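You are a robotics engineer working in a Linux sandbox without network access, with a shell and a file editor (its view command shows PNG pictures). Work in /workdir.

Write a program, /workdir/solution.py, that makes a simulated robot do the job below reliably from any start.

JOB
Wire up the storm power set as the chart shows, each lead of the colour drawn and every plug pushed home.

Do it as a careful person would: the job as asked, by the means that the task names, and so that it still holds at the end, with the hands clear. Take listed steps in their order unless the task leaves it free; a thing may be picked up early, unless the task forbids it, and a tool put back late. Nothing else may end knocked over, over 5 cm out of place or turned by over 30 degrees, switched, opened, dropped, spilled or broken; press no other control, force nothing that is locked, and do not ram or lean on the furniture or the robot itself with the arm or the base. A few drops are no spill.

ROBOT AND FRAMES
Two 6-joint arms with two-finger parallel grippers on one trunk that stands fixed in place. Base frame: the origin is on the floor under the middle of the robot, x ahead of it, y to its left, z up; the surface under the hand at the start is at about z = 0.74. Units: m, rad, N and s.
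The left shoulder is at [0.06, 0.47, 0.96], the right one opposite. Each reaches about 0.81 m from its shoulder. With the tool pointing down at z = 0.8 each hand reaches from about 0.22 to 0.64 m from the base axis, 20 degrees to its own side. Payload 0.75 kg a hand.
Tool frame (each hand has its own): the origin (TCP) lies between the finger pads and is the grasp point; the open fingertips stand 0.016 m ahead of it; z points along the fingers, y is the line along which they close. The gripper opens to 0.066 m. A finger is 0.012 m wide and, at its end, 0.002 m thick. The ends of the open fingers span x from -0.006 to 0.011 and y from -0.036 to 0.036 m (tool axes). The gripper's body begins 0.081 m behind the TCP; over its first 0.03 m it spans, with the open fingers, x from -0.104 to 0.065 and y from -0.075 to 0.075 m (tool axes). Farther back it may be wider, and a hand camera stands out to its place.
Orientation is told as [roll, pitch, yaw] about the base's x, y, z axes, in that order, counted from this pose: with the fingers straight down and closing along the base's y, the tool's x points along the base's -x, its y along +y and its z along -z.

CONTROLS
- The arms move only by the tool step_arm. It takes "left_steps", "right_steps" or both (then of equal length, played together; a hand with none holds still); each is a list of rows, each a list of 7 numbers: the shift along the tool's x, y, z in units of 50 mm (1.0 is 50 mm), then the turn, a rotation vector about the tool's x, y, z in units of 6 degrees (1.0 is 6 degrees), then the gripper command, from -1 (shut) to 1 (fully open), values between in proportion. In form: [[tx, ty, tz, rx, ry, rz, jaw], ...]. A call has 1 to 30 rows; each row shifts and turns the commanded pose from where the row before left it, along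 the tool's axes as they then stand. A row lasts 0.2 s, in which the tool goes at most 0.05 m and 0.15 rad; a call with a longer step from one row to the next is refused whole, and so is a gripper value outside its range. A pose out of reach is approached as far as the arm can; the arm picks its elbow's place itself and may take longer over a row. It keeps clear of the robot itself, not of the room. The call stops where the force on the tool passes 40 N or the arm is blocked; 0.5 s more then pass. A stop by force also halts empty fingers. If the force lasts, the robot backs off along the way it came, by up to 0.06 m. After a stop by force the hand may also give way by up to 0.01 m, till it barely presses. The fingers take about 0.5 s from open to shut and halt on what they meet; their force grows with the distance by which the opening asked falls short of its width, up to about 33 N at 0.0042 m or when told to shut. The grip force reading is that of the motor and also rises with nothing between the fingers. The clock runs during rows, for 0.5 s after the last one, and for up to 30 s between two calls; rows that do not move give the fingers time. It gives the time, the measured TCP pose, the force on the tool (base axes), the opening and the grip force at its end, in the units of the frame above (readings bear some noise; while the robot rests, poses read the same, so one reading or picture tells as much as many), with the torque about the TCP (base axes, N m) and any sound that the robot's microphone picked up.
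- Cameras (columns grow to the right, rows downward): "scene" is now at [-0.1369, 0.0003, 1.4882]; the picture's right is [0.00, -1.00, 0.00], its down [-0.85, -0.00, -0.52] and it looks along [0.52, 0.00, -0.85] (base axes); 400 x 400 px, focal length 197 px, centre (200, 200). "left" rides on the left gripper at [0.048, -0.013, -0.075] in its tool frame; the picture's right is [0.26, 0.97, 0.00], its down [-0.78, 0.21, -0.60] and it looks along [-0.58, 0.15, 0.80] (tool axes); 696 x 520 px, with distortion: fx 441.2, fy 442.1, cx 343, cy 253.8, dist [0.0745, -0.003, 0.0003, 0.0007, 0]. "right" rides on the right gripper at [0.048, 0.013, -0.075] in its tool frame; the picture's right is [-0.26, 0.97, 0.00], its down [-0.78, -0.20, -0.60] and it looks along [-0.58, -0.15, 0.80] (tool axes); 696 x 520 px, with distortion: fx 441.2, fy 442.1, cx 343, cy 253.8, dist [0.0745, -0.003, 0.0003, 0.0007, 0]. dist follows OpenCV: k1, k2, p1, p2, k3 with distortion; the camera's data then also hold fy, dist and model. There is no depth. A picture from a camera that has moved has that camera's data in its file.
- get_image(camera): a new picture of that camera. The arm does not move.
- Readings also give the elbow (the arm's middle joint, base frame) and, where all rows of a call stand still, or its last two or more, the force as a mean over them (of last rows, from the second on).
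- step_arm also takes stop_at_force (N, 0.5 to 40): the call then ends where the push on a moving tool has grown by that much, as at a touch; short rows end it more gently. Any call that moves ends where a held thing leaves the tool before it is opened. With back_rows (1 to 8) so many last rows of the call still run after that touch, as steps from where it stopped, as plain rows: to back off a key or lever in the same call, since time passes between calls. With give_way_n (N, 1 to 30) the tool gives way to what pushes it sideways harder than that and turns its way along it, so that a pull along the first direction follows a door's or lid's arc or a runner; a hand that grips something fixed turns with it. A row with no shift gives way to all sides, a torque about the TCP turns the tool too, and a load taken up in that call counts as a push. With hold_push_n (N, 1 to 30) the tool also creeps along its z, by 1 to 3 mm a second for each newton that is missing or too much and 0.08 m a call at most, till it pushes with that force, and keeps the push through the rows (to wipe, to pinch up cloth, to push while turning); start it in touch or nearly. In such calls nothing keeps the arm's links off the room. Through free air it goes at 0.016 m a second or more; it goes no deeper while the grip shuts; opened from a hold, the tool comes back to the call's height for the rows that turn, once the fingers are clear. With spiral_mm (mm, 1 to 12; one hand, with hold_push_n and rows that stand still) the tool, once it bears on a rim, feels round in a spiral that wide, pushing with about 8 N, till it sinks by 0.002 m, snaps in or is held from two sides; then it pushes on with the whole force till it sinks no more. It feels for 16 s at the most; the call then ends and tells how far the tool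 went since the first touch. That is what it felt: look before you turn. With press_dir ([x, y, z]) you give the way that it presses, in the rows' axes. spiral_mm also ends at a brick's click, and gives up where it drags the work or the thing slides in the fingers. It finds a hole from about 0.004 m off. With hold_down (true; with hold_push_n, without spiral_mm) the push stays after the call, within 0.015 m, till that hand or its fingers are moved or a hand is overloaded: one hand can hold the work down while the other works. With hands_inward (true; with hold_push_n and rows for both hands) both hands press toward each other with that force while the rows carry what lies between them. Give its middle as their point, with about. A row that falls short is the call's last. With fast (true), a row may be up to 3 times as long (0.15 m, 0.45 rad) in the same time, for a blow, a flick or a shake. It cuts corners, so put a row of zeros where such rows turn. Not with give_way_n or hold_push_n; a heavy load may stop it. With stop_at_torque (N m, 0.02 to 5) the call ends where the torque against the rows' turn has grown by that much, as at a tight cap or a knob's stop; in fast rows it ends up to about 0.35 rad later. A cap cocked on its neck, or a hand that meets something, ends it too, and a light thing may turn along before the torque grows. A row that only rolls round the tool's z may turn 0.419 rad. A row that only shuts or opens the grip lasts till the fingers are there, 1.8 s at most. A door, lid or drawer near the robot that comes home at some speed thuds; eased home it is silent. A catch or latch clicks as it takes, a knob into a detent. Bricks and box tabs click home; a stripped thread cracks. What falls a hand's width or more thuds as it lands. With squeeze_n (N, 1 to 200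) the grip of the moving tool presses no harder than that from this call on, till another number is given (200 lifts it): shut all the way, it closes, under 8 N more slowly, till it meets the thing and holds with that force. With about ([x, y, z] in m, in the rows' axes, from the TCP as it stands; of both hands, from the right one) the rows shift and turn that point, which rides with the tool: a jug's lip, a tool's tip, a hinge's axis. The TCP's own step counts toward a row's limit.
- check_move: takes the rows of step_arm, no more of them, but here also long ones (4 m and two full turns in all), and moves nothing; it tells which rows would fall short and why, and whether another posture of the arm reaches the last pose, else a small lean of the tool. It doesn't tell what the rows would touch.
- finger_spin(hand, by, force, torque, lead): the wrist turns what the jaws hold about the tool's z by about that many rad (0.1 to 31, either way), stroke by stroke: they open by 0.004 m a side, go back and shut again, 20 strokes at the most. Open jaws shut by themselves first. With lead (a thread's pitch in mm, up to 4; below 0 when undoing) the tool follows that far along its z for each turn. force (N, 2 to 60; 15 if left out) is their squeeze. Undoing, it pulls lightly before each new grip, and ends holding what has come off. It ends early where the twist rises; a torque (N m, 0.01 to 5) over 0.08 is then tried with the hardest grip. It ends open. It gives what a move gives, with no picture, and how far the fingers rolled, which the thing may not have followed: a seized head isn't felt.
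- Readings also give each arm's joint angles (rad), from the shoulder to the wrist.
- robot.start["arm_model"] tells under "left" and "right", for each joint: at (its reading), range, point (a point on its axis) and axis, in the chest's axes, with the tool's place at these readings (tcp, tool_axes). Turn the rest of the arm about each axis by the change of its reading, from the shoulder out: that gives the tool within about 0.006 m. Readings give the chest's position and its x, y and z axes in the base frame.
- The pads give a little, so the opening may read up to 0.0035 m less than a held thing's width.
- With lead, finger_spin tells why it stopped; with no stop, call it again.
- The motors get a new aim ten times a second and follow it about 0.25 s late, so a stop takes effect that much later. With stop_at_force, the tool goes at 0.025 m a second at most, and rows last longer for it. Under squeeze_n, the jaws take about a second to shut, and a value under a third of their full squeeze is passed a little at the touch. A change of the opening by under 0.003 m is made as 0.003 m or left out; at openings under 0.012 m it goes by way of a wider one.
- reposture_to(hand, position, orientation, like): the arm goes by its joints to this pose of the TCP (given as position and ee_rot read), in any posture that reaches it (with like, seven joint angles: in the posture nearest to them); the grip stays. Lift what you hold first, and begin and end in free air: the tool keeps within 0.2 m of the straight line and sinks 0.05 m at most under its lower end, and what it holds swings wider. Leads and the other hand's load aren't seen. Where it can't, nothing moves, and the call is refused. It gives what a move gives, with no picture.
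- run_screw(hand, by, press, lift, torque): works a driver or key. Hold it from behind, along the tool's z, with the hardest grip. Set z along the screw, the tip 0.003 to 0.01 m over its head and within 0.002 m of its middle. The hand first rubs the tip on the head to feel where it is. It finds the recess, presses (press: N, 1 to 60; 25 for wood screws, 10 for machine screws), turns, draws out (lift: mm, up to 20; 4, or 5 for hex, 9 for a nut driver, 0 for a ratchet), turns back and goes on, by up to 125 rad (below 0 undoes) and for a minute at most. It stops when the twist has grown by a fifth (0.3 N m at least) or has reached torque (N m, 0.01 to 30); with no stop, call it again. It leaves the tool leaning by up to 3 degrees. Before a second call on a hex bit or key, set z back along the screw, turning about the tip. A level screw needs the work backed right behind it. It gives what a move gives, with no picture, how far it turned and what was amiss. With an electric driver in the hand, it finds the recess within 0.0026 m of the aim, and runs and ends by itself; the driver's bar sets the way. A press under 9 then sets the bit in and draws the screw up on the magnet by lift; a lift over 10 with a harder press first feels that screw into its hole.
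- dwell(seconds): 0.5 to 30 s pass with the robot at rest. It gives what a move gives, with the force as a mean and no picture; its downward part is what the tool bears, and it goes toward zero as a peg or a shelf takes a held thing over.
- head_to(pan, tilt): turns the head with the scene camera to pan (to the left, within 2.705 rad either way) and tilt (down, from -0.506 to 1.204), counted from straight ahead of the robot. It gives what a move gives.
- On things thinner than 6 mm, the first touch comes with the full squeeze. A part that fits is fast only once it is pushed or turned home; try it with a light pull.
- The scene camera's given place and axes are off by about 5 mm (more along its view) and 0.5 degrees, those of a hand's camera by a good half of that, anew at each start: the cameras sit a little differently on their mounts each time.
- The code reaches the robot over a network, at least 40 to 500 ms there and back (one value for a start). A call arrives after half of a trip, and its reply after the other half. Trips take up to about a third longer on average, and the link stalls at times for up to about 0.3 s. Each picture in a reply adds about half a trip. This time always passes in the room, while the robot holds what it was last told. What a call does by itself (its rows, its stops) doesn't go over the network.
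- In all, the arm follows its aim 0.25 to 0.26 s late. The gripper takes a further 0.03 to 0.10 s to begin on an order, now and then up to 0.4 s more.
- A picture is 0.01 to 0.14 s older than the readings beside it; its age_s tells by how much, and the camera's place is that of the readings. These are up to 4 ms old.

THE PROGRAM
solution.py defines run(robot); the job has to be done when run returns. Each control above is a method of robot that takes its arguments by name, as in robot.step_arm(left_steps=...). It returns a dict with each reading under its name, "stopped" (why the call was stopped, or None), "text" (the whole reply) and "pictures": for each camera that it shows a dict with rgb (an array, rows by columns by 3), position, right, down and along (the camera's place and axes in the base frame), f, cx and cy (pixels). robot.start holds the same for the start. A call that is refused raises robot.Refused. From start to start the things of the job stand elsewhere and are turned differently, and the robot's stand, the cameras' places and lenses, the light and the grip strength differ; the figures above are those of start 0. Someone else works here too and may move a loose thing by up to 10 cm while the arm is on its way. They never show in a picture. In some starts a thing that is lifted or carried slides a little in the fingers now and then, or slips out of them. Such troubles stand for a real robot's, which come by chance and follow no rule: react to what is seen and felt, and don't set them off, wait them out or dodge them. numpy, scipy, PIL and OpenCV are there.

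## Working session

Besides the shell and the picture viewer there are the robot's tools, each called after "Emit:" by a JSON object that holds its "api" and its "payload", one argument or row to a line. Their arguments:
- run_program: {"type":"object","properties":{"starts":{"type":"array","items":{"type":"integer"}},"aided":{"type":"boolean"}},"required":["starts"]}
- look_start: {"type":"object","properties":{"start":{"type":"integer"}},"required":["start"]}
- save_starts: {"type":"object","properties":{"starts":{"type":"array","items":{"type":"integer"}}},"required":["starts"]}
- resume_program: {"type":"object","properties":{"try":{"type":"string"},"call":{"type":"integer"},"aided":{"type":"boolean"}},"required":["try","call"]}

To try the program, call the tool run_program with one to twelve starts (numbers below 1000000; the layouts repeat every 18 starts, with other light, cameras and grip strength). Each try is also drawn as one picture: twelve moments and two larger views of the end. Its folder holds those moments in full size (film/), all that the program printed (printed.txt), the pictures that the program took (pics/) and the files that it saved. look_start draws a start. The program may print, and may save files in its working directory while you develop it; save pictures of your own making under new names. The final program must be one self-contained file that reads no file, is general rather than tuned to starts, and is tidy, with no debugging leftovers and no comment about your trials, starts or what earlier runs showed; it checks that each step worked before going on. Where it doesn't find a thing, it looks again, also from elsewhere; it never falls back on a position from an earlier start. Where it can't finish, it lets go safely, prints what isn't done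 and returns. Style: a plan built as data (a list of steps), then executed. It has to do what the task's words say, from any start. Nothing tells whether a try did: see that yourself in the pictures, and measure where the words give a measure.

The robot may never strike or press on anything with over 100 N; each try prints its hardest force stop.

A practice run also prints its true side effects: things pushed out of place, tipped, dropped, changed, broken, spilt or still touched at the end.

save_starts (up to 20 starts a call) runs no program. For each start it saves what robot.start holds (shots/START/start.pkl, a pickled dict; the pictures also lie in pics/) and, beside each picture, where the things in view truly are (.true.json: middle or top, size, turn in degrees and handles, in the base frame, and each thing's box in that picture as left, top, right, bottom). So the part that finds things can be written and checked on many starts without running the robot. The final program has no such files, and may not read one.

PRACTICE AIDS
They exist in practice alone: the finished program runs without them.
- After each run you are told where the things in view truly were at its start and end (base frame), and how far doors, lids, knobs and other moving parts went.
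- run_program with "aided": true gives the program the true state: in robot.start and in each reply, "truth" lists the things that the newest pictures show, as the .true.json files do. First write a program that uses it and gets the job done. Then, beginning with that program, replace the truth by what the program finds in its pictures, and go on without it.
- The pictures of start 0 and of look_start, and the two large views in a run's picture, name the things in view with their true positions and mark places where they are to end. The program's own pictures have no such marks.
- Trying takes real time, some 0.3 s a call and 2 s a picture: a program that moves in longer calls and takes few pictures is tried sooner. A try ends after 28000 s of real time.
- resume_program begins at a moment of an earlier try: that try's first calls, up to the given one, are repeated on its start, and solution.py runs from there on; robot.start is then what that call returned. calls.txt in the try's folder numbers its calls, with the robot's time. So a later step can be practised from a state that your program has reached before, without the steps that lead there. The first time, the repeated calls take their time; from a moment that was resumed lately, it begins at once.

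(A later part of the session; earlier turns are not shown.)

```bash
cd /workdir; ls; wc -l src/*; cat src/head.py src/a_geom.py src/b_set.py
```

```text
__pycache__
dev
pics
runs
shots
solution.py
src
src_024
src_028
start0
v
  137 src/a_geom.py
   58 src/b_set.py
  238 src/c_view.py
  229 src/d_plug.py
  110 src/e_hand.py
  221 src/f_cell.py
  105 src/g_grasp.py
  268 src/h_fetch.py
   11 src/head.py
  200 src/i_insert.py
  104 src/j_review.py
   34 src/z_plan.py
 1715 total
from collections import namedtuple
from contextlib import suppress
from itertools import combinations, permutations

import cv2
import numpy as np
from numpy.linalg import norm
from scipy.linalg import block_diag
from scipy.spatial.transform import Rotation
from scipy.special import ndtr

# ---------------------------------------------------------------- rigid poses (4 x 4)

def rot(vector):
    return cv2.Rodrigues(np.asarray(vector, float))[0]


def rotvec(R):
    return Rotation.from_matrix(R).as_rotvec()


def cross(a, b):
    return np.array([a[1] * b[2] - a[2] * b[1], a[2] * b[0] - a[0] * b[2], a[0] * b[1] - a[1] * b[0]])


def pose(p=(0, 0, 0), R=np.eye(3)):
    T = np.eye(4)
    T[:3, :3], T[:3, 3] = R, p
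    return T


def nudge(x):
    """Pose from a shift and a rotation vector."""
    return pose(x[:3], rot(x[3:6]))


def turned(roll=0.0, pitch=0.0, yaw=0.0):
    return rot([0, 0, yaw]) @ rot([0, pitch, 0]) @ rot([roll, 0, 0])


def inverse(T):
    return pose(-T[:3, 3] @ T[:3, :3], T[:3, :3].T)


def carry(T, points):
    return np.asarray(points, float) @ T[:3, :3].T + T[:3, 3]


def shifted(T, by):
    return pose(T[:3, 3] + by, T[:3, :3])


def gap(A, B):
    """Shift and rotation vector, in base axes, that take B to A."""
    return np.r_[A[:3, 3] - B[:3, 3], rotvec(A[:3, :3] @ B[:3, :3].T)]


def blend(A, B, part):
    d = gap(B, A) * part
    return pose(A[:3, 3] + d[:3], rot(d[3:]) @ A[:3, :3])


def squared_up(M):
    u, _, vt = np.linalg.svd(M)
    return u @ vt


def wrap(angle):
    return (angle + np.pi) % (2 * np.pi) - np.pi


def heading(T):
    return np.arctan2(T[1, 0], T[0, 0])


DOWN = np.diag([-1.0, 1.0, -1.0])


def tool_pose(p, tilt=0.0, yaw=0.0, roll=0.0):
    """Fingers down, their tips swung by tilt toward yaw, the hand leaning sideways by roll."""
    return pose(p, turned(roll, 0, yaw) @ rot([0, -tilt, 0]) @ DOWN)


# ---------------------------------------------------------------- kinematics

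JOINTS = [0, 1, 3, 4, 5, 6]


class Chain:
    """One arm's joints: waist, shoulder, elbow and a wrist whose three axes meet."""

    def __init__(self, start, hand):
        model = start["arm_model"][hand]
        chest = pose(start["chest position"], squared_up(np.array(start["chest axes"]).T))
        self.zero = np.array(model["at"], float)[JOINTS]
        self.limits = np.array(model["range"], float)[JOINTS]
        self.points = carry(chest, model["point"])[JOINTS]
        axes = np.array(model["axis"], float)[JOINTS] @ chest[:3, :3].T
        self.axes = axes / np.linalg.norm(axes, axis=1, keepdims=True)
        self.tool = chest @ pose(model["tcp"], squared_up(np.array(model["tool_axes"]).T))
        self.wrist = carry(inverse(self.tool), self.points[4])

    def forward(self, q, jacobian=False):
        R, t, points, axes = np.eye(3), np.zeros(3), [], []
        for point, axis, angle in zip(self.points, self.axes, q - self.zero):
            points.append(R @ point + t)
            axes.append(R @ axis)
            R = R @ rot(axis * angle)
            t = points[-1] - R @ point
        T = pose(t, R) @ self.tool
        if not jacobian:
            return T
        return T, np.vstack([cross(np.transpose(axes), (T[:3, 3] - points).T), np.transpose(axes)])

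    def refine(self, T, q, rounds=4, damping=1e-7):
        """Joint angles near q that give the pose T."""
        weight = np.array([1, 1, 1, 0.2, 0.2, 0.2])
        for _ in range(rounds):
            now, J = self.forward(q, True)
            J = J * weight[:, None]
            q = q + np.linalg.solve(J.T @ J + damping * np.eye(6), J.T @ (gap(T, now) * weight))
        return q

    def solve(self, T):
        """Joint angles for T with the elbow up and the wrist bent down; None out of reach."""
        def angle(axis, a, b):
            return np.arctan2(axis @ cross(a, b), a @ b - (a @ axis) * (b @ axis))

        a, (_, shoulder, elbow, _, wrist, _) = self.axes, self.points
        upper, fore, goal = elbow - shoulder, wrist - elbow, carry(T, self.wrist) - shoulder
        cosine = (goal @ goal - upper @ upper - fore @ fore) / (2 * norm(upper) * norm(fore))
        if abs(cosine) > 0.995:
            return None
        d = np.zeros(6)
        d[0] = angle(a[0], wrist - shoulder, goal)
        d[2] = np.arccos(cosine) - angle(a[2], upper, fore)
        d[1] = angle(a[1], upper + rot(a[2] * d[2]) @ fore, rot(-a[0] * d[0]) @ goal)
        rest = (rot(a[0] * d[0]) @ rot(a[1] * d[1]) @ rot(a[2] * d[2])).T @ T[:3, :3] @ self.tool[:3, :3].T
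        last = rest @ a[5]
        d[3] = angle(a[3], a[5], last)
        d[4] = angle(a[4], a[5], rot(-a[3] * d[3]) @ last)
        d[5] = angle(a[5], a[4], (rot(a[3] * d[3]) @ rot(a[4] * d[4])).T @ rest @ a[4])
        return wrap(self.zero + d)

    def margin(self, q):
        return min(np.min(q - self.limits[:, 0]), np.min(self.limits[:, 1] - q))


# ---------------------------------------------------------------- the power set

# Row axes: origin amid the controller's sockets, x into the devices, y to the left, z up.
Socket = namedtuple("Socket", "device y colour kind")
SOCKETS = {
    "solar +": Socket("solar", 0.405, "red", "banana"),
    "solar -": Socket("solar", 0.365, "black", "banana"),
    "lamp": Socket("lamp", 0.215, "white", "barrel"),
    "SUN+": Socket("controller", 0.10, "red", "banana"),
    "SUN-": Socket("controller", 0.06, "black", "banana"),
    "LAMP": Socket("controller", 0.02, "white", "usb"),
    "FAN": Socket("controller", -0.02, "green", "barrel"),
    "BAT+": Socket("controller", -0.06, "red", "banana"),
    "BAT-": Socket("controller", -0.10, "black", "banana"),
    "fan": Socket("fan", -0.215, "green", "barrel"),
    "battery +": Socket("battery", -0.365, "red", "banana"),
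    "battery -": Socket("battery", -0.405, "black", "banana"),
}
# Of two leads of one colour, one belongs to the left side (1) and one to the right (-1).
Lead = namedtuple("Lead", "colour ends side")
LEADS = [Lead("red", ("SUN+", "solar +"), 1), Lead("black", ("SUN-", "solar -"), 1),
         Lead("white", ("LAMP", "lamp"), 0), Lead("green", ("FAN", "fan"), 0),
         Lead("red", ("BAT+", "battery +"), -1), Lead("black", ("BAT-", "battery -"), -1)]
LEAD_OF = {name: lead for lead in LEADS for name in lead.ends}
LEAD_SPAN = 0.38
SOCKET_HEIGHT = 0.04
TABLE_Z = 0.74
TABLE_SPAN = (-0.33, 0.06), (-0.62, 0.62)
PAINT = {"red": (200, 40, 35), "black": (35, 35, 35), "white": (215, 215, 210), "green": (55, 150, 65),
         "solar": (160, 162, 158), "lamp": (195, 150, 20), "controller": (40, 65, 115),
         "fan": (205, 200, 195), "battery": (45, 45, 48), "hole": (15, 15, 15)}

# Plug axes: origin amid the body's front face, x along the pin, z up.
Kind = namedtuple("Kind", "half_width pin_length pin_half_width pin_half_height")
KINDS = {"banana": Kind(0.0065, 0.016, 0.002, 0.002), "barrel": Kind(0.0065, 0.010, 0.00275, 0.00275),
         "usb": Kind(0.008, 0.009, 0.006, 0.00225)}
BODY_LENGTH, HALF_HEIGHT = 0.028, 0.0065
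BODY_MIDDLE = np.array([-BODY_LENGTH / 2, 0, 0])

# One finger (tool axes, y counted from its pad).
FINGER = np.array([[-0.007, 0, 0.017], [0.007, 0, 0.017], [-0.007, 0.003, 0.017], [0.007, 0.003, 0.017],
                   [-0.022, 0.005, -0.06], [0.027, 0.005, -0.06], [-0.022, 0.03, -0.06], [0.027, 0.03, -0.06]])

# Boxes round the devices: x from, to, y from, to, top (row axes).
DEVICES = np.array([
    [0, 0.045, 0.333, 0.437, 0.034], [0.085, 0.25, 0.28, 0.49, 0.19],
    [0, 0.07, 0.173, 0.257, 0.033], [0.002, 0.07, 0.195, 0.235, 0.13], [0.012, 0.06, 0.181, 0.249, 0.13],
    [0, 0.06, -0.124, 0.124, 0.039], [0.1, 0.35, -0.35, 0.35, 0.36],
    [0, 0.07, -0.257, -0.173, 0.033], [0.016, 0.06, -0.277, -0.153, 0.145], [0.016, 0.06, -0.26, -0.17, 0.17],
    [-0.001, 0.065, -0.462, -0.309, 0.064]])

# Boxes round the gripper's rail, wrist, cameras and camera arm: from, to along the tool's x, y, z.
HAND_BOXES = [
    [-0.03, 0.03, -0.075, 0.075, -0.105, -0.078], [-0.035, 0.035, -0.035, 0.035, -0.23, -0.105],
    [0.03, 0.065, -0.03, 0.03, -0.1, -0.072], [-0.104, -0.06, -0.025, 0.025, -0.14, -0.099],
    [-0.115, -0.104, -0.025, 0.025, -0.143, -0.12], [-0.06, -0.035, -0.025, 0.025, -0.135, -0.105]]
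```

```bash
cd /workdir; cat src/c_view.py src/d_plug.py
```

```text
# ---------------------------------------------------------------- pictures

class View:
    """One picture with its lens; T is the camera's pose in the base frame."""

    def __init__(self, picture):
        self.rgb = np.asarray(picture["rgb"], np.float32)
        self.soft = cv2.GaussianBlur(self.rgb, (0, 0), 0.8)
        self.size = np.array(self.rgb.shape[1::-1])
        self.f = np.array([picture["f"], picture.get("fy", picture["f"])])
        self.centre = np.array([picture["cx"], picture["cy"]])
        self.dist = np.array(picture.get("dist", np.zeros(5)), float)
        axes = np.array([picture["right"], picture["down"], picture["along"]], float).T
        self.T = self.read = pose(picture["position"], squared_up(axes))
        self.free, self.likeness = np.ones(self.rgb.shape[:2], np.float32), {}

    def project(self, points):
        c = (np.asarray(points, float) - self.T[:3, 3]) @ self.T[:3, :3]
        xy = c[..., :2] / np.maximum(c[..., 2:], 1e-3)
        x, y = xy[..., 0], xy[..., 1]
        r = np.minimum(x * x + y * y, 4)
        k1, k2, p1, p2, _ = self.dist
        skew = np.stack([2 * p1 * x * y + p2 * (r + 2 * x * x), p1 * (r + 2 * y * y) + 2 * p2 * x * y], -1)
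        return (xy * (1 + k1 * r + k2 * r * r)[..., None] + skew) * self.f + self.centre

    def rays(self, pixels):
        """Directions through the pixels, in base axes."""
        goal = (np.asarray(pixels, float) - self.centre) / self.f
        flat = cv2.undistortPoints(goal.reshape(-1, 1, 2), np.eye(3), self.dist).reshape(goal.shape)
        return np.concatenate([flat, np.ones_like(flat[..., :1])], -1) @ self.T[:3, :3].T

    def hull(self, points):
        """Mask of the convex body with these corners; what lies behind the lens is cut off."""
        depth = (points - self.T[:3, 3]) @ self.T[:3, 2] - 0.012
        i, j = np.nonzero(np.outer(depth > 0, depth <= 0))
        cuts = points[i] + (points[j] - points[i]) * (depth[i] / (depth[i] - depth[j]))[:, None]
        points = np.vstack([points[depth > 0], cuts])
        mask = np.zeros(self.rgb.shape[:2], np.uint8)
        if len(points) > 2:
            local = carry(inverse(self.T), points)
            ring = cv2.convexHull((local[:, :2] / local[:, 2:]).astype(np.float32))[:, 0]
            ring = np.linspace(ring, np.roll(ring, -1, 0), 16, axis=1).reshape(-1, 2)
            outline = self.project(carry(self.T, np.c_[ring, np.ones(len(ring))]))
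            cv2.fillPoly(mask, [outline.round().astype(np.int32)], 1)
        return mask

    def hide(self, points, margin):
        self.free = self.free * (1 - cv2.dilate(self.hull(points), disc(margin)))

    def sees(self, points):
        return sample(self.free, self.project(points)) > 0.9


def disc(radius):
    return cv2.getStructuringElement(cv2.MORPH_ELLIPSE, (2 * radius + 1, 2 * radius + 1))


def sample(image, pixels):
    """The image's values at any array of pixels; zero outside it."""
    flat = pixels.reshape(-1, 2).clip(-9, 9999).astype(np.float32)
    padded = np.vstack([flat, np.zeros((-len(flat) % 256, 2), np.float32)]).reshape(-1, 256, 2)
    values = cv2.remap(image, padded, None, cv2.INTER_LINEAR).reshape((-1,) + image.shape[2:])
    return values[:len(flat)].reshape(pixels.shape[:-1] + image.shape[2:])


def grid(*spans):
    return np.stack(np.meshgrid(*spans, indexing="ij"), -1)


# ---------------------------------------------------------------- sockets

def socket_zones(yz, kind, blur):
    """Shares of hole, coloured disc, white rims and device face at points of a socket's face."""
    r = norm(yz, axis=-1)
    if kind == "usb":
        hole = np.maximum(abs(yz[..., 0]) - 0.0068, abs(yz[..., 1]) - 0.003)
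    else:
        hole = r - (0.0025 if kind == "banana" else 0.00325)
    a, b, c, d = (ndtr(edge / blur) for edge in (hole, hole - 0.0005, r - 0.01056, r - 0.01157))
    return np.stack([1 - a, b - c, a - b + c - d, d], -1)


def spot_socket(view, socket, guess, reach):
    """Best match of the socket's look on the face within reach of the guess, with its score."""
    step, half = 0.0007, 19
    span = np.arange(-int(reach / step) - half, int(reach / step) + half + 1) * step
    yz = grid(span, span)
    pixels = view.project(carry(guess, np.concatenate([0 * yz[..., :1], yz], -1)))
    face = np.sqrt(cv2.GaussianBlur(sample(view.rgb, pixels), (0, 0), 0.7))
    inner = np.arange(-half, half + 1) * step
    paints = np.array([PAINT[name] for name in ("hole", socket.colour, "white", socket.device)])
    look = np.sqrt(socket_zones(grid(inner, inner), socket.kind, 0.0006) @ paints).astype(np.float32)
    score = cv2.matchTemplate(face, look, cv2.TM_CCOEFF_NORMED)
    i, j = np.unravel_index(score.argmax(), score.shape)
    return guess @ pose([0, span[i + half], span[j + half]]), score[i, j]


def fit_socket(view, socket, guess, spread):
    """Fit the socket's rings to the pixels. Gives its pose, that pose's covariance (shift, pitch
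    and yaw in its own axes) and the share of the picture's variance explained; None if unseen."""
    rim = view.project(carry(guess, grid([0], [-0.018, 0.018], [-0.018, 0.018]).reshape(-1, 3)))
    low, high = rim.min(0).astype(int).clip(0), np.minimum(rim.max(0).astype(int), view.size)
    if min(high - low) < 10:
        return None
    window = np.s_[low[1]:high[1], low[0]:high[0]]
    rays = view.rays(grid(np.arange(low[1], high[1]), np.arange(low[0], high[0]))[..., ::-1])

    def placed(x):
        return guess @ pose(x[:3], rot([0, x[3], x[4]]))

    def on_face(x, rays):
        T = placed(x)
        eye, along = carry(inverse(T), view.T[:3, 3]), rays @ T[:3, :3]
        return eye[1:] - along[..., 1:] * (eye[0] / along[..., :1])

    x, steps, spread = np.zeros(6), np.array([2e-5] * 3 + [1e-3] * 2 + [0.02]), np.r_[spread, 0.3]
    for smooth in (2.5, 1.2, 0, 0):
        r = norm(on_face(x, rays), axis=-1)
        used = (r < (0.015 if smooth > 2 else 0.013)) & (view.free[window] > 0.5)
        if used.sum() < 150:
            return None
        pixel = np.maximum(np.hypot(*np.gradient(r))[used], 1e-5)
        seen = (cv2.GaussianBlur(view.rgb[window], (0, 0), smooth) if smooth else view.rgb[window])[used]
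        weight, used_rays = np.ones(len(seen)), rays[used]

        def zones(x):
            return socket_zones(on_face(x, used_rays), socket.kind, pixel * np.hypot(smooth, 0.7 * np.exp(x[5])))

        for _ in range(3):
            B = zones(x)
            to_paints = np.linalg.solve((B.T * weight) @ B + 1e-3 * np.eye(4), B.T * weight)
            paints = to_paints @ seen
            error = seen - B @ paints
            J = np.stack([(zones(x + s) - B) @ paints / s.sum() for s in np.diag(steps)], -1).reshape(len(B), -1)
            J = (J - B @ (to_paints @ J)).reshape(-1, 3, 6)
            weight = 1 / (1 + (norm(error, axis=1) / 25) ** 2)
            Jw = (J * weight[:, None, None]).reshape(-1, 6) / 20 ** 2
            H = Jw.T @ J.reshape(-1, 6) + np.diag(spread ** -2)
            x = x + np.linalg.solve(H, Jw.T @ error.ravel() - x / spread ** 2)
    return placed(x), np.linalg.inv(H)[:5, :5], 1 - np.sum(error ** 2) / np.sum((seen - seen.mean(0)) ** 2)


def find_row(view):
    """Rough pose of the row of devices in the scene picture: the blue controller, with the yellow
    lamp to its left. None if they don't show."""
    tint = view.rgb / (view.rgb.sum(-1, keepdims=True) + 30)
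    tint = tint - np.median(tint, (0, 1))
    blue = ((tint[..., 2] - tint[..., 0]) / 0.2).clip(0, 1)
    yellow = ((tint[..., 1] - tint[..., 2]) / 0.2).clip(0, 1)
    across = np.linspace(-0.115, 0.115, 12)
    parts = [(blue, 1, grid([0.01, 0.03, 0.05], across, [0.035])),
             (blue, 1, grid([0], across, [-0.025, 0.025])),
             (blue, -1, grid([-0.02], across, [-SOCKET_HEIGHT])),
             (blue, -1, grid([0.02], [-0.155, 0.155], [-0.02, 0.02])),
             (yellow, 1, grid([0], SOCKETS["lamp"].y + np.array([-0.025, 0, 0.025]), [-0.02, 0.02]))]
    places = grid(np.arange(0.3, 0.75, 0.005), np.arange(-0.35, 0.35, 0.005), [TABLE_Z + SOCKET_HEIGHT]).reshape(-1, 3)
    score = sum(sign * np.mean([sample(image, view.project(places + p)) for p in points.reshape(-1, 3)], 0)
                for image, sign, points in parts)
    return pose(places[score.argmax()]) if score.max() > 1.2 else None


# ---------------------------------------------------------------- calibration

class Calibration:
    """Where the row stands, and how far each arm's joints and camera are from their readings,
    fitted to all the sockets seen so far."""

    ROW = [0.03, 0.03, 0.003, 0.06]
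    ARM = [0.015] * 3 + [0.05] * 3 + [0.003] * 3 + [0.006] * 3 + [0.004] + [0.002] * 3

    def __init__(self, chains, row):
        self.chains, self.first_row, self.sightings = chains, row, []
        self.spread = np.r_[self.ROW, self.ARM, self.ARM]
        self.x = np.zeros(len(self.spread))
        self.parts = {"left": np.s_[4:20], "right": np.s_[20:36]}

    def row(self, x=None):
        x = self.x if x is None else x
        return self.first_row @ pose(x[:3], turned(yaw=x[3]))

    def socket(self, name, x=None):
        return self.row(x) @ pose([0, SOCKETS[name].y, 0])

    def table(self):
        return self.row()[2, 3] - SOCKET_HEIGHT

    def tool(self, hand, q, x=None):
        """True pose of the tool at the joint readings q."""
        own = (self.x if x is None else x)[self.parts[hand]]
        return shifted(self.chains[hand].forward(q + own[:6]), own[13:16])

    def joints(self, hand, T):
        """Joint readings at which the tool truly has the pose T; None out of reach."""
        own = self.x[self.parts[hand]]
        q = self.chains[hand].solve(shifted(T, -own[13:16]))
        return None if q is None else q - own[:6]

    def camera(self, hand, q, mount, x=None):
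        return self.tool(hand, q, x) @ mount @ nudge((self.x if x is None else x)[self.parts[hand]][6:12])

    def add(self, view, found):
        """Take in the sockets found in a view: name -> (pose, covariance)."""
        seen = [(name, inverse(view.T) @ T, C + np.diag([3e-4, 2e-4, 2e-4, 0.005, 0.005]) ** 2)
                for name, (T, C) in found.items()]
        shared = np.vstack([self.sway(T, view) for T, _ in found.values()])
        noise = block_diag(*[C for _, _, C in seen]) + shared @ shared.T
        self.sightings.append((view.hand, view.q, view.mount, seen, np.linalg.inv(np.linalg.cholesky(noise))))
        for _ in range(3 if len(self.sightings) < 8 else 1):
            self.improve()

    @staticmethod
    def sway(T, view):
        """How the unmodelled play of the arm in one view shows in a socket's measured pose."""
        lever = (T[:3, 3] - view.tool[:3, 3]) @ T[:3, :3]
        J = np.eye(6)
        J[:3, 3:] = np.cross(np.eye(3), lever).T
        return J[[0, 1, 2, 4, 5]] * ([0.0007] * 3 + [0.005] * 3)

    def misfit(self, sighting, x):
        hand, q, mount, seen, whiten = sighting
        camera, errors = self.camera(hand, q, mount, x), []
        for name, T, _ in seen:
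            T = inverse(self.socket(name, x)) @ camera @ shifted(T, T[:3, 3] * x[self.parts[hand]][12])
            errors += [*T[:3, 3], -T[2, 0], T[1, 0]]
        return whiten @ errors

    def improve(self):
        H, g = np.diag(self.spread ** -2), self.x / self.spread ** 2
        for sighting in self.sightings:
            error = self.misfit(sighting, self.x)
            J = np.zeros((len(error), len(self.x)))
            for i in np.r_[0:4, self.parts[sighting[0]]]:
                J[:, i] = (self.misfit(sighting, self.x + 1e-5 * np.eye(len(self.x))[i]) - error) / 1e-5
            weight = 1 / (1 + np.mean(error ** 2) / 9) if len(self.sightings) > 4 else 1
            H, g = H + weight * J.T @ J, g + weight * J.T @ error
        self.x = self.x - np.linalg.solve(H, g)


# ---------------------------------------------------------------- plugs

Plug = namedtuple("Plug", "colour kind T score")


def middle(plug):
    return carry(plug.T, BODY_MIDDLE)


def lying_at(point, yaw):
    return pose(point, turned(yaw=yaw)) @ pose(-BODY_MIDDLE)


def ring(x, radius):
    a = np.linspace(0, 2 * np.pi, 20, endpoint=False)
    return np.c_[np.full(20, x), radius * np.cos(a), radius * np.sin(a)]


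def plug_parts(colour, kind):
    """Corner points of four convex parts: body, strain relief, pin and the start of the lead.
    The shaded rim of a coloured plug doesn't show as its colour, so that looks a little smaller."""
    size, inset = KINDS[kind], {"white": 0.0, "black": 0.00025}.get(colour, 0.0002)
    bevel = 0.0027 - inset
    ball = np.vstack([ring(bevel * np.sin(a), bevel * np.cos(a)) for a in np.linspace(0, np.pi / 2, 4)])
    inner = np.sign(ball + 1e-9) * (np.array([BODY_LENGTH / 2, size.half_width, HALF_HEIGHT]) - bevel - inset)
    body = np.vstack([(ball + inner) * [end, 1, 1] for end in (-1, 1)]) + BODY_MIDDLE
    r, tip = size.pin_half_width - 0.0002, size.pin_length
    if kind == "usb":
        pin = grid([0, tip - 0.0015], [-r, r], [-size.pin_half_height, size.pin_half_height]).reshape(-1, 3)
    else:
        pin = np.vstack([ring(0, r), ring(tip - 0.003, r), ring(tip, 0.0006)])
    return [body, np.vstack([ring(-BODY_LENGTH, 0.0042 - inset), ring(-BODY_LENGTH - 0.01, 0.0028 - inset)]), pin,
            np.vstack([ring(-BODY_LENGTH - 0.009, 0.0022), ring(-BODY_LENGTH - 0.022, 0.003)])]


PARTS = {(s.colour, s.kind): plug_parts(s.colour, s.kind) for s in SOCKETS.values()}


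def likeness(view, colour):
    """Picture of how much each pixel is of this colour: about 0 on the table and 1 on a plug."""
    if colour not in view.likeness:
        r, g, b = cv2.split(view.rgb / view.grey)
        measure = {"red": lambda: (r - g) / 0.7, "green": lambda: (g - np.maximum(r, b)) / 0.35, "gold": lambda: (g - b) / 0.45,
                   "black": lambda: -np.log(0.05 + 0.95 * np.maximum(r, g)) / 0.7, "white": lambda: (np.minimum(r, g) - 1) / 0.3}
        view.likeness[colour] = measure[colour]()
    return view.likeness[colour]


def outline(view, T, parts):
    """Points on the plug's outline (plug axes), their outward normals in the picture and their parts."""
    spacing = max(1.5, 0.0008 * view.f[0] / norm(T[:3, 3] - view.T[:3, 3]))
    rims = []
    for points in parts:
        pixels = view.project(carry(T, points))
        order = cv2.convexHull(pixels.astype(np.float32), returnPoints=False)[:, 0]
        along = np.roll(pixels[order], -1, 0) - pixels[order]
        length = np.maximum(norm(along, axis=1), 1e-9)
        rims.append((points[order], pixels[order], along[:, ::-1] * [1, -1] / length[:, None], length))
    found = []
    for part, (points, _, normals, length) in enumerate(rims[:3]):
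        ends = np.cumsum(length)
        at = np.arange(spacing / 2, ends[-1], spacing)[:300]
        i = np.searchsorted(ends, at)
        points = points[i] + (np.roll(points, -1, 0) - points)[i] * (1 - (ends[i] - at) / length[i])[:, None]
        pixels, keep = view.project(carry(T, points)), np.ones(len(at), bool)
        for _, corners, outward, _ in rims[:part] + rims[part + 1:]:
            keep &= (pixels @ outward.T - np.sum(corners * outward, 1)).max(1) > 1
        found.append((points[keep], normals[i][keep], np.full(keep.sum(), part)))
    return [np.concatenate(column) for column in zip(*found)]


def colour_steps(view, plug, probes, part):
    """How much the plug's own colours fall off outward along each line of probes."""
    metal = likeness(view, "gold" if plug.kind == "banana" else "black")
    across = np.where(part[:, None] == 2, sample(metal, probes), sample(likeness(view, plug.colour), probes))
    drop = across[:, :-6] - across[:, 6:]
    return drop if plug.kind == "banana" else np.where(part[:, None] == 2, abs(drop), drop)


def any_steps(view, plug, probes, part):
    """How much the picture changes along each line of probes: for a white plug in the hand's shadow."""
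    across = np.log(sample(view.soft, probes) + 25)
    return np.tanh(norm(across[:, :-6] - across[:, 6:], axis=-1) / 0.6) * 0.8


def fit_plug(view, plug, spread, windows, steps=colour_steps):
    """Draw the plug's outline onto the edges in the picture. The spread says how far it may shift
    and turn, in its own axes; the score of the result is the share of outline that shows."""
    to_middle, spread = pose(BODY_MIDDLE), np.asarray(spread, float)

    def placed(x):
        return plug.T @ to_middle @ nudge(x) @ inverse(to_middle)

    x = np.zeros(6)
    scale = view.f[0] / norm(middle(plug) - view.T[:3, 3])
    for window in np.maximum(np.array(windows) * 0.001 * scale, 2.0):
        points, normals, part = outline(view, placed(x), PARTS[plug[:2]])
        pixels = view.project(carry(placed(x), points))
        shown = np.minimum(sample(view.free, pixels + 2 * normals), sample(view.free, pixels - 2 * normals)) > 0.9
        if shown.sum() < 0.2 * len(shown) + 10:
            return plug._replace(score=0.0)
        hidden = np.bincount(part[~shown], minlength=3)
        points, normals, part, pixels = points[shown], normals[shown], part[shown], pixels[shown]
        offsets = np.arange(-2 * int(window) - 4, 2 * int(window) + 5) / 2
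        drop, offsets = steps(view, plug, pixels[:, None] + normals[:, None] * offsets[:, None], part), offsets[3:-3]
        rows = np.arange(len(drop))
        best = (drop * np.exp(-0.5 * (offsets / window) ** 2))[:, 1:-1].argmax(1) + 1
        low, top, high = drop[rows, best - 1], drop[rows, best], drop[rows, best + 1]
        error = offsets[best] + (0.25 * (high - low) / np.maximum(2 * top - low - high, 1e-3)).clip(-0.5, 0.5)
        strength = ((top - 0.05) / 0.25).clip(0, 1)
        trust = strength * np.where((part == 2) & (plug.kind != "banana"), 0.3, 1)
        moved = view.project([carry(placed(x + step), points) for step in 1e-5 * np.eye(6)])
        J = np.sum((moved - pixels) * normals, -1).T / 1e-5
        step = np.zeros(6)
        for _ in range(3):
            weight = trust / (1 + ((error - J @ step) / (0.5 * window)) ** 2) / max(1.0, 0.3 * window) ** 2
            step = np.linalg.solve((J.T * weight) @ J + np.diag(spread ** -2), (J.T * weight) @ error - x / spread ** 2)
        x = x + step
    agree = strength * np.exp(-0.5 * ((error - J @ step) / max(0.9, 0.0003 * scale)) ** 2)
    shares = (np.bincount(part, agree, 3) + 0.5 * hidden + 0.5) / (np.bincount(part, minlength=3) + hidden + 1)
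    score = np.max(np.array([[0.5, 0.25, 0.25], [0.4, 0.1, 0.5]] if plug.kind == "banana" else [[0.6, 0.3, 0.1]]) @ shares)
    if steps is colour_steps:
        inside = view.project(carry(placed(x), grid(np.linspace(-0.034, -0.003, 12), [-0.002, 0.002], [0])))
        filled = np.percentile(sample(likeness(view, plug.colour), inside), 70)
        score *= np.clip(filled / (0.25 if plug.colour == "white" else 0.6), 0, 1)
    return plug._replace(T=placed(x), score=score)


def right_way_round(view, plug):
    """Above zero where the lead's colour goes on behind the body rather than before it."""
    ahead = np.arange(0.003, 0.017, 0.002)
    paint, ends = likeness(view, plug.colour).clip(0, 1), []
    for places in (-BODY_LENGTH - ahead, ahead):
        points = carry(plug.T, grid(places, [-0.0012, 0.0012], [0]))
        shown = view.sees(points)
        ends.append(np.mean(np.where(shown, sample(paint, view.project(points)), 0.5)))
    return ends[0] - ends[1]


def blobs(image):
    """How much each place of a millimetre map stands out from all sides as a plug's body does."""
    def moved(layer, by):
        return cv2.warpAffine(layer, np.array([[1, 0, -by[1]], [0, 1, -by[0]]]), layer.shape[::-1])

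    soft, scores = cv2.GaussianBlur(cv2.resize(image, None, fx=0.5, fy=0.5, interpolation=cv2.INTER_AREA), (0, 0), 1.3), []
    for yaw in np.arange(12) * np.pi / 12:
        along, across = turned(yaw=yaw)[:2, :2].T / 2
        inside = (soft + moved(soft, 8 * along) + moved(soft, -8 * along)) / 3
        around = [(moved(soft, a * along + b * across) + moved(soft, c * along + d * across)) / 2
                  for a, b, c, d in ((7, 15, -7, 15), (7, -15, -7, -15), (24, 6, 24, -6), (-24, 6, -24, -6))]
        scores.append(inside - 0.5 * np.max(around, 0) - 0.5 * np.mean(around, 0))
    return np.max(scores, 0)


LYING = np.array([0.006, 0.006, 0.002, 0.12, 0.08, 0.3])
KINDS_OF = {colour: sorted({s.kind for s in SOCKETS.values() if s.colour == colour})
            for colour in ("red", "black", "green", "white")}


def top_view(view, colour, places):
    """Likeness to the colour at places on the table, less its slow changes. Only what has that colour
    at a plug's top and at its bottom counts, and thin gaps, as from a lead lying across, are bridged."""
    shown = sample(view.free * view.table, view.project(places)) > 0.9
    image, low, high = (np.where(shown, sample(likeness(view, colour), view.project(places + [0, 0, z])), 0)
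                        .astype(np.float32) for z in (0, -0.004, 0.004))
    coarse = cv2.medianBlur((image[::4, ::4] * 50 + 128).clip(0, 255).astype(np.uint8), 13)
    ground = cv2.resize((coarse.astype(np.float32) - 128) / 50, image.shape[::-1])
    image = np.min([cv2.morphologyEx(layer, cv2.MORPH_CLOSE, disc(3)) for layer in (image, low, high)], 0)
    return np.where(shown, image - ground, 0).clip(0, 1).astype(np.float32)


def rough_fits(view, colour, point):
    """Poses of a lying plug near the point whose outlines suit the picture: the best few that differ."""
    span, kind, options = np.arange(-0.009, 0.0091, 0.0015), KINDS_OF[colour][0], []
    places = point + grid(span, span, [0]).reshape(-1, 3)
    shifts, gauge = view.project(places) - view.project(point), 0.001 * view.f[0] / norm(point - view.T[:3, 3])
    for yaw in np.arange(40) * np.pi / 20:
        T = lying_at(point, yaw)
        points, normals, part = (column[::2] for column in outline(view, T, PARTS[colour, kind]))
        probes = view.project(carry(T, points)) + shifts[:, None] + np.array([-gauge, gauge])[:, None, None, None] * normals
        inside, outside = np.where(part == 2, sample(likeness(view, "gold" if kind == "banana" else "black"), probes),
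                                   sample(likeness(view, colour), probes))
        drop = np.where((part == 2) & (kind != "banana"), abs(inside - outside), inside - outside)
        weights = np.where(part == 2, 2.5 if kind == "banana" else 0.7, 1)
        scores = np.average(drop.clip(-0.1, 0.4) * sample(view.free, probes).min(0), 1, weights)
        options += [(scores[k], places[k], yaw) for k in np.argsort(-scores)[:30]]
    chosen = []
    for score, place, yaw in sorted(options, key=lambda option: -option[0]):
        if len(chosen) < 3 and score > 0.06 and all(norm(place - p) > 0.009 or abs(wrap(yaw - y)) > 1 for p, y in chosen):
            chosen.append((place, yaw))
    return [Plug(colour, kind, lying_at(place, yaw), 0) for place, yaw in chosen]


def find_plugs(view, colour, places, expected=()):
    """The plugs of a colour that lie within a millimetre grid of places at the height of their axes."""
    best, places = blobs(top_view(view, colour, places)), places[::2, ::2]
    plugs, seeds = [], [np.r_[middle(plug)[:2], places[0, 0, 2]] for plug in expected if view.sees(middle(plug))]
    while len(seeds) < 8 and best.max() > 0.25:
        i, j = np.unravel_index(best.argmax(), best.shape)
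        best[max(i - 5, 0):i + 6, max(j - 5, 0):j + 6] = 0
        seeds.append(places[i, j])

    def is_new(point):
        return all(norm(point - middle(plug)) > 0.012 or plug.score < 0.78 for plug in plugs)

    for seed in filter(is_new, seeds):
        for guess in rough_fits(view, colour, seed):
            if is_new(middle(guess)):
                plugs.append(settle(view, guess))
    return distinct(plugs)


def distinct(plugs):
    """The plausible fits, and of those that overlap the best."""
    plugs = sorted((plug for plug in plugs if plug.score > 0.55), key=lambda plug: -plug.score)
    return [plug for k, plug in enumerate(plugs) if all(norm(middle(plug) - middle(p)) > 0.012 for p in plugs[:k])]


def settle(view, plug):
    """The best fit of any kind of this colour near the plug's pose. If a close search gives a poor fit,
    the plug may lie askew, and the search is widened."""
    fits = []
    for spread, windows in ((0.5, (1.5, 1.2, 1, 0.7, 0.4)), (1, (3, 2, 1.2, 0.7, 0.4))):
        if not fits or 0.3 < max(fit.score for fit in fits) < 0.8:
            fits += [fit_plug(view, plug._replace(kind=kind), spread * LYING, windows) for kind in KINDS_OF[plug.colour]]
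    best = max(fits, key=lambda fit: fit.score)
    return best._replace(score=best.score * (1 + 0.5 * min(right_way_round(view, best), 0)))
```

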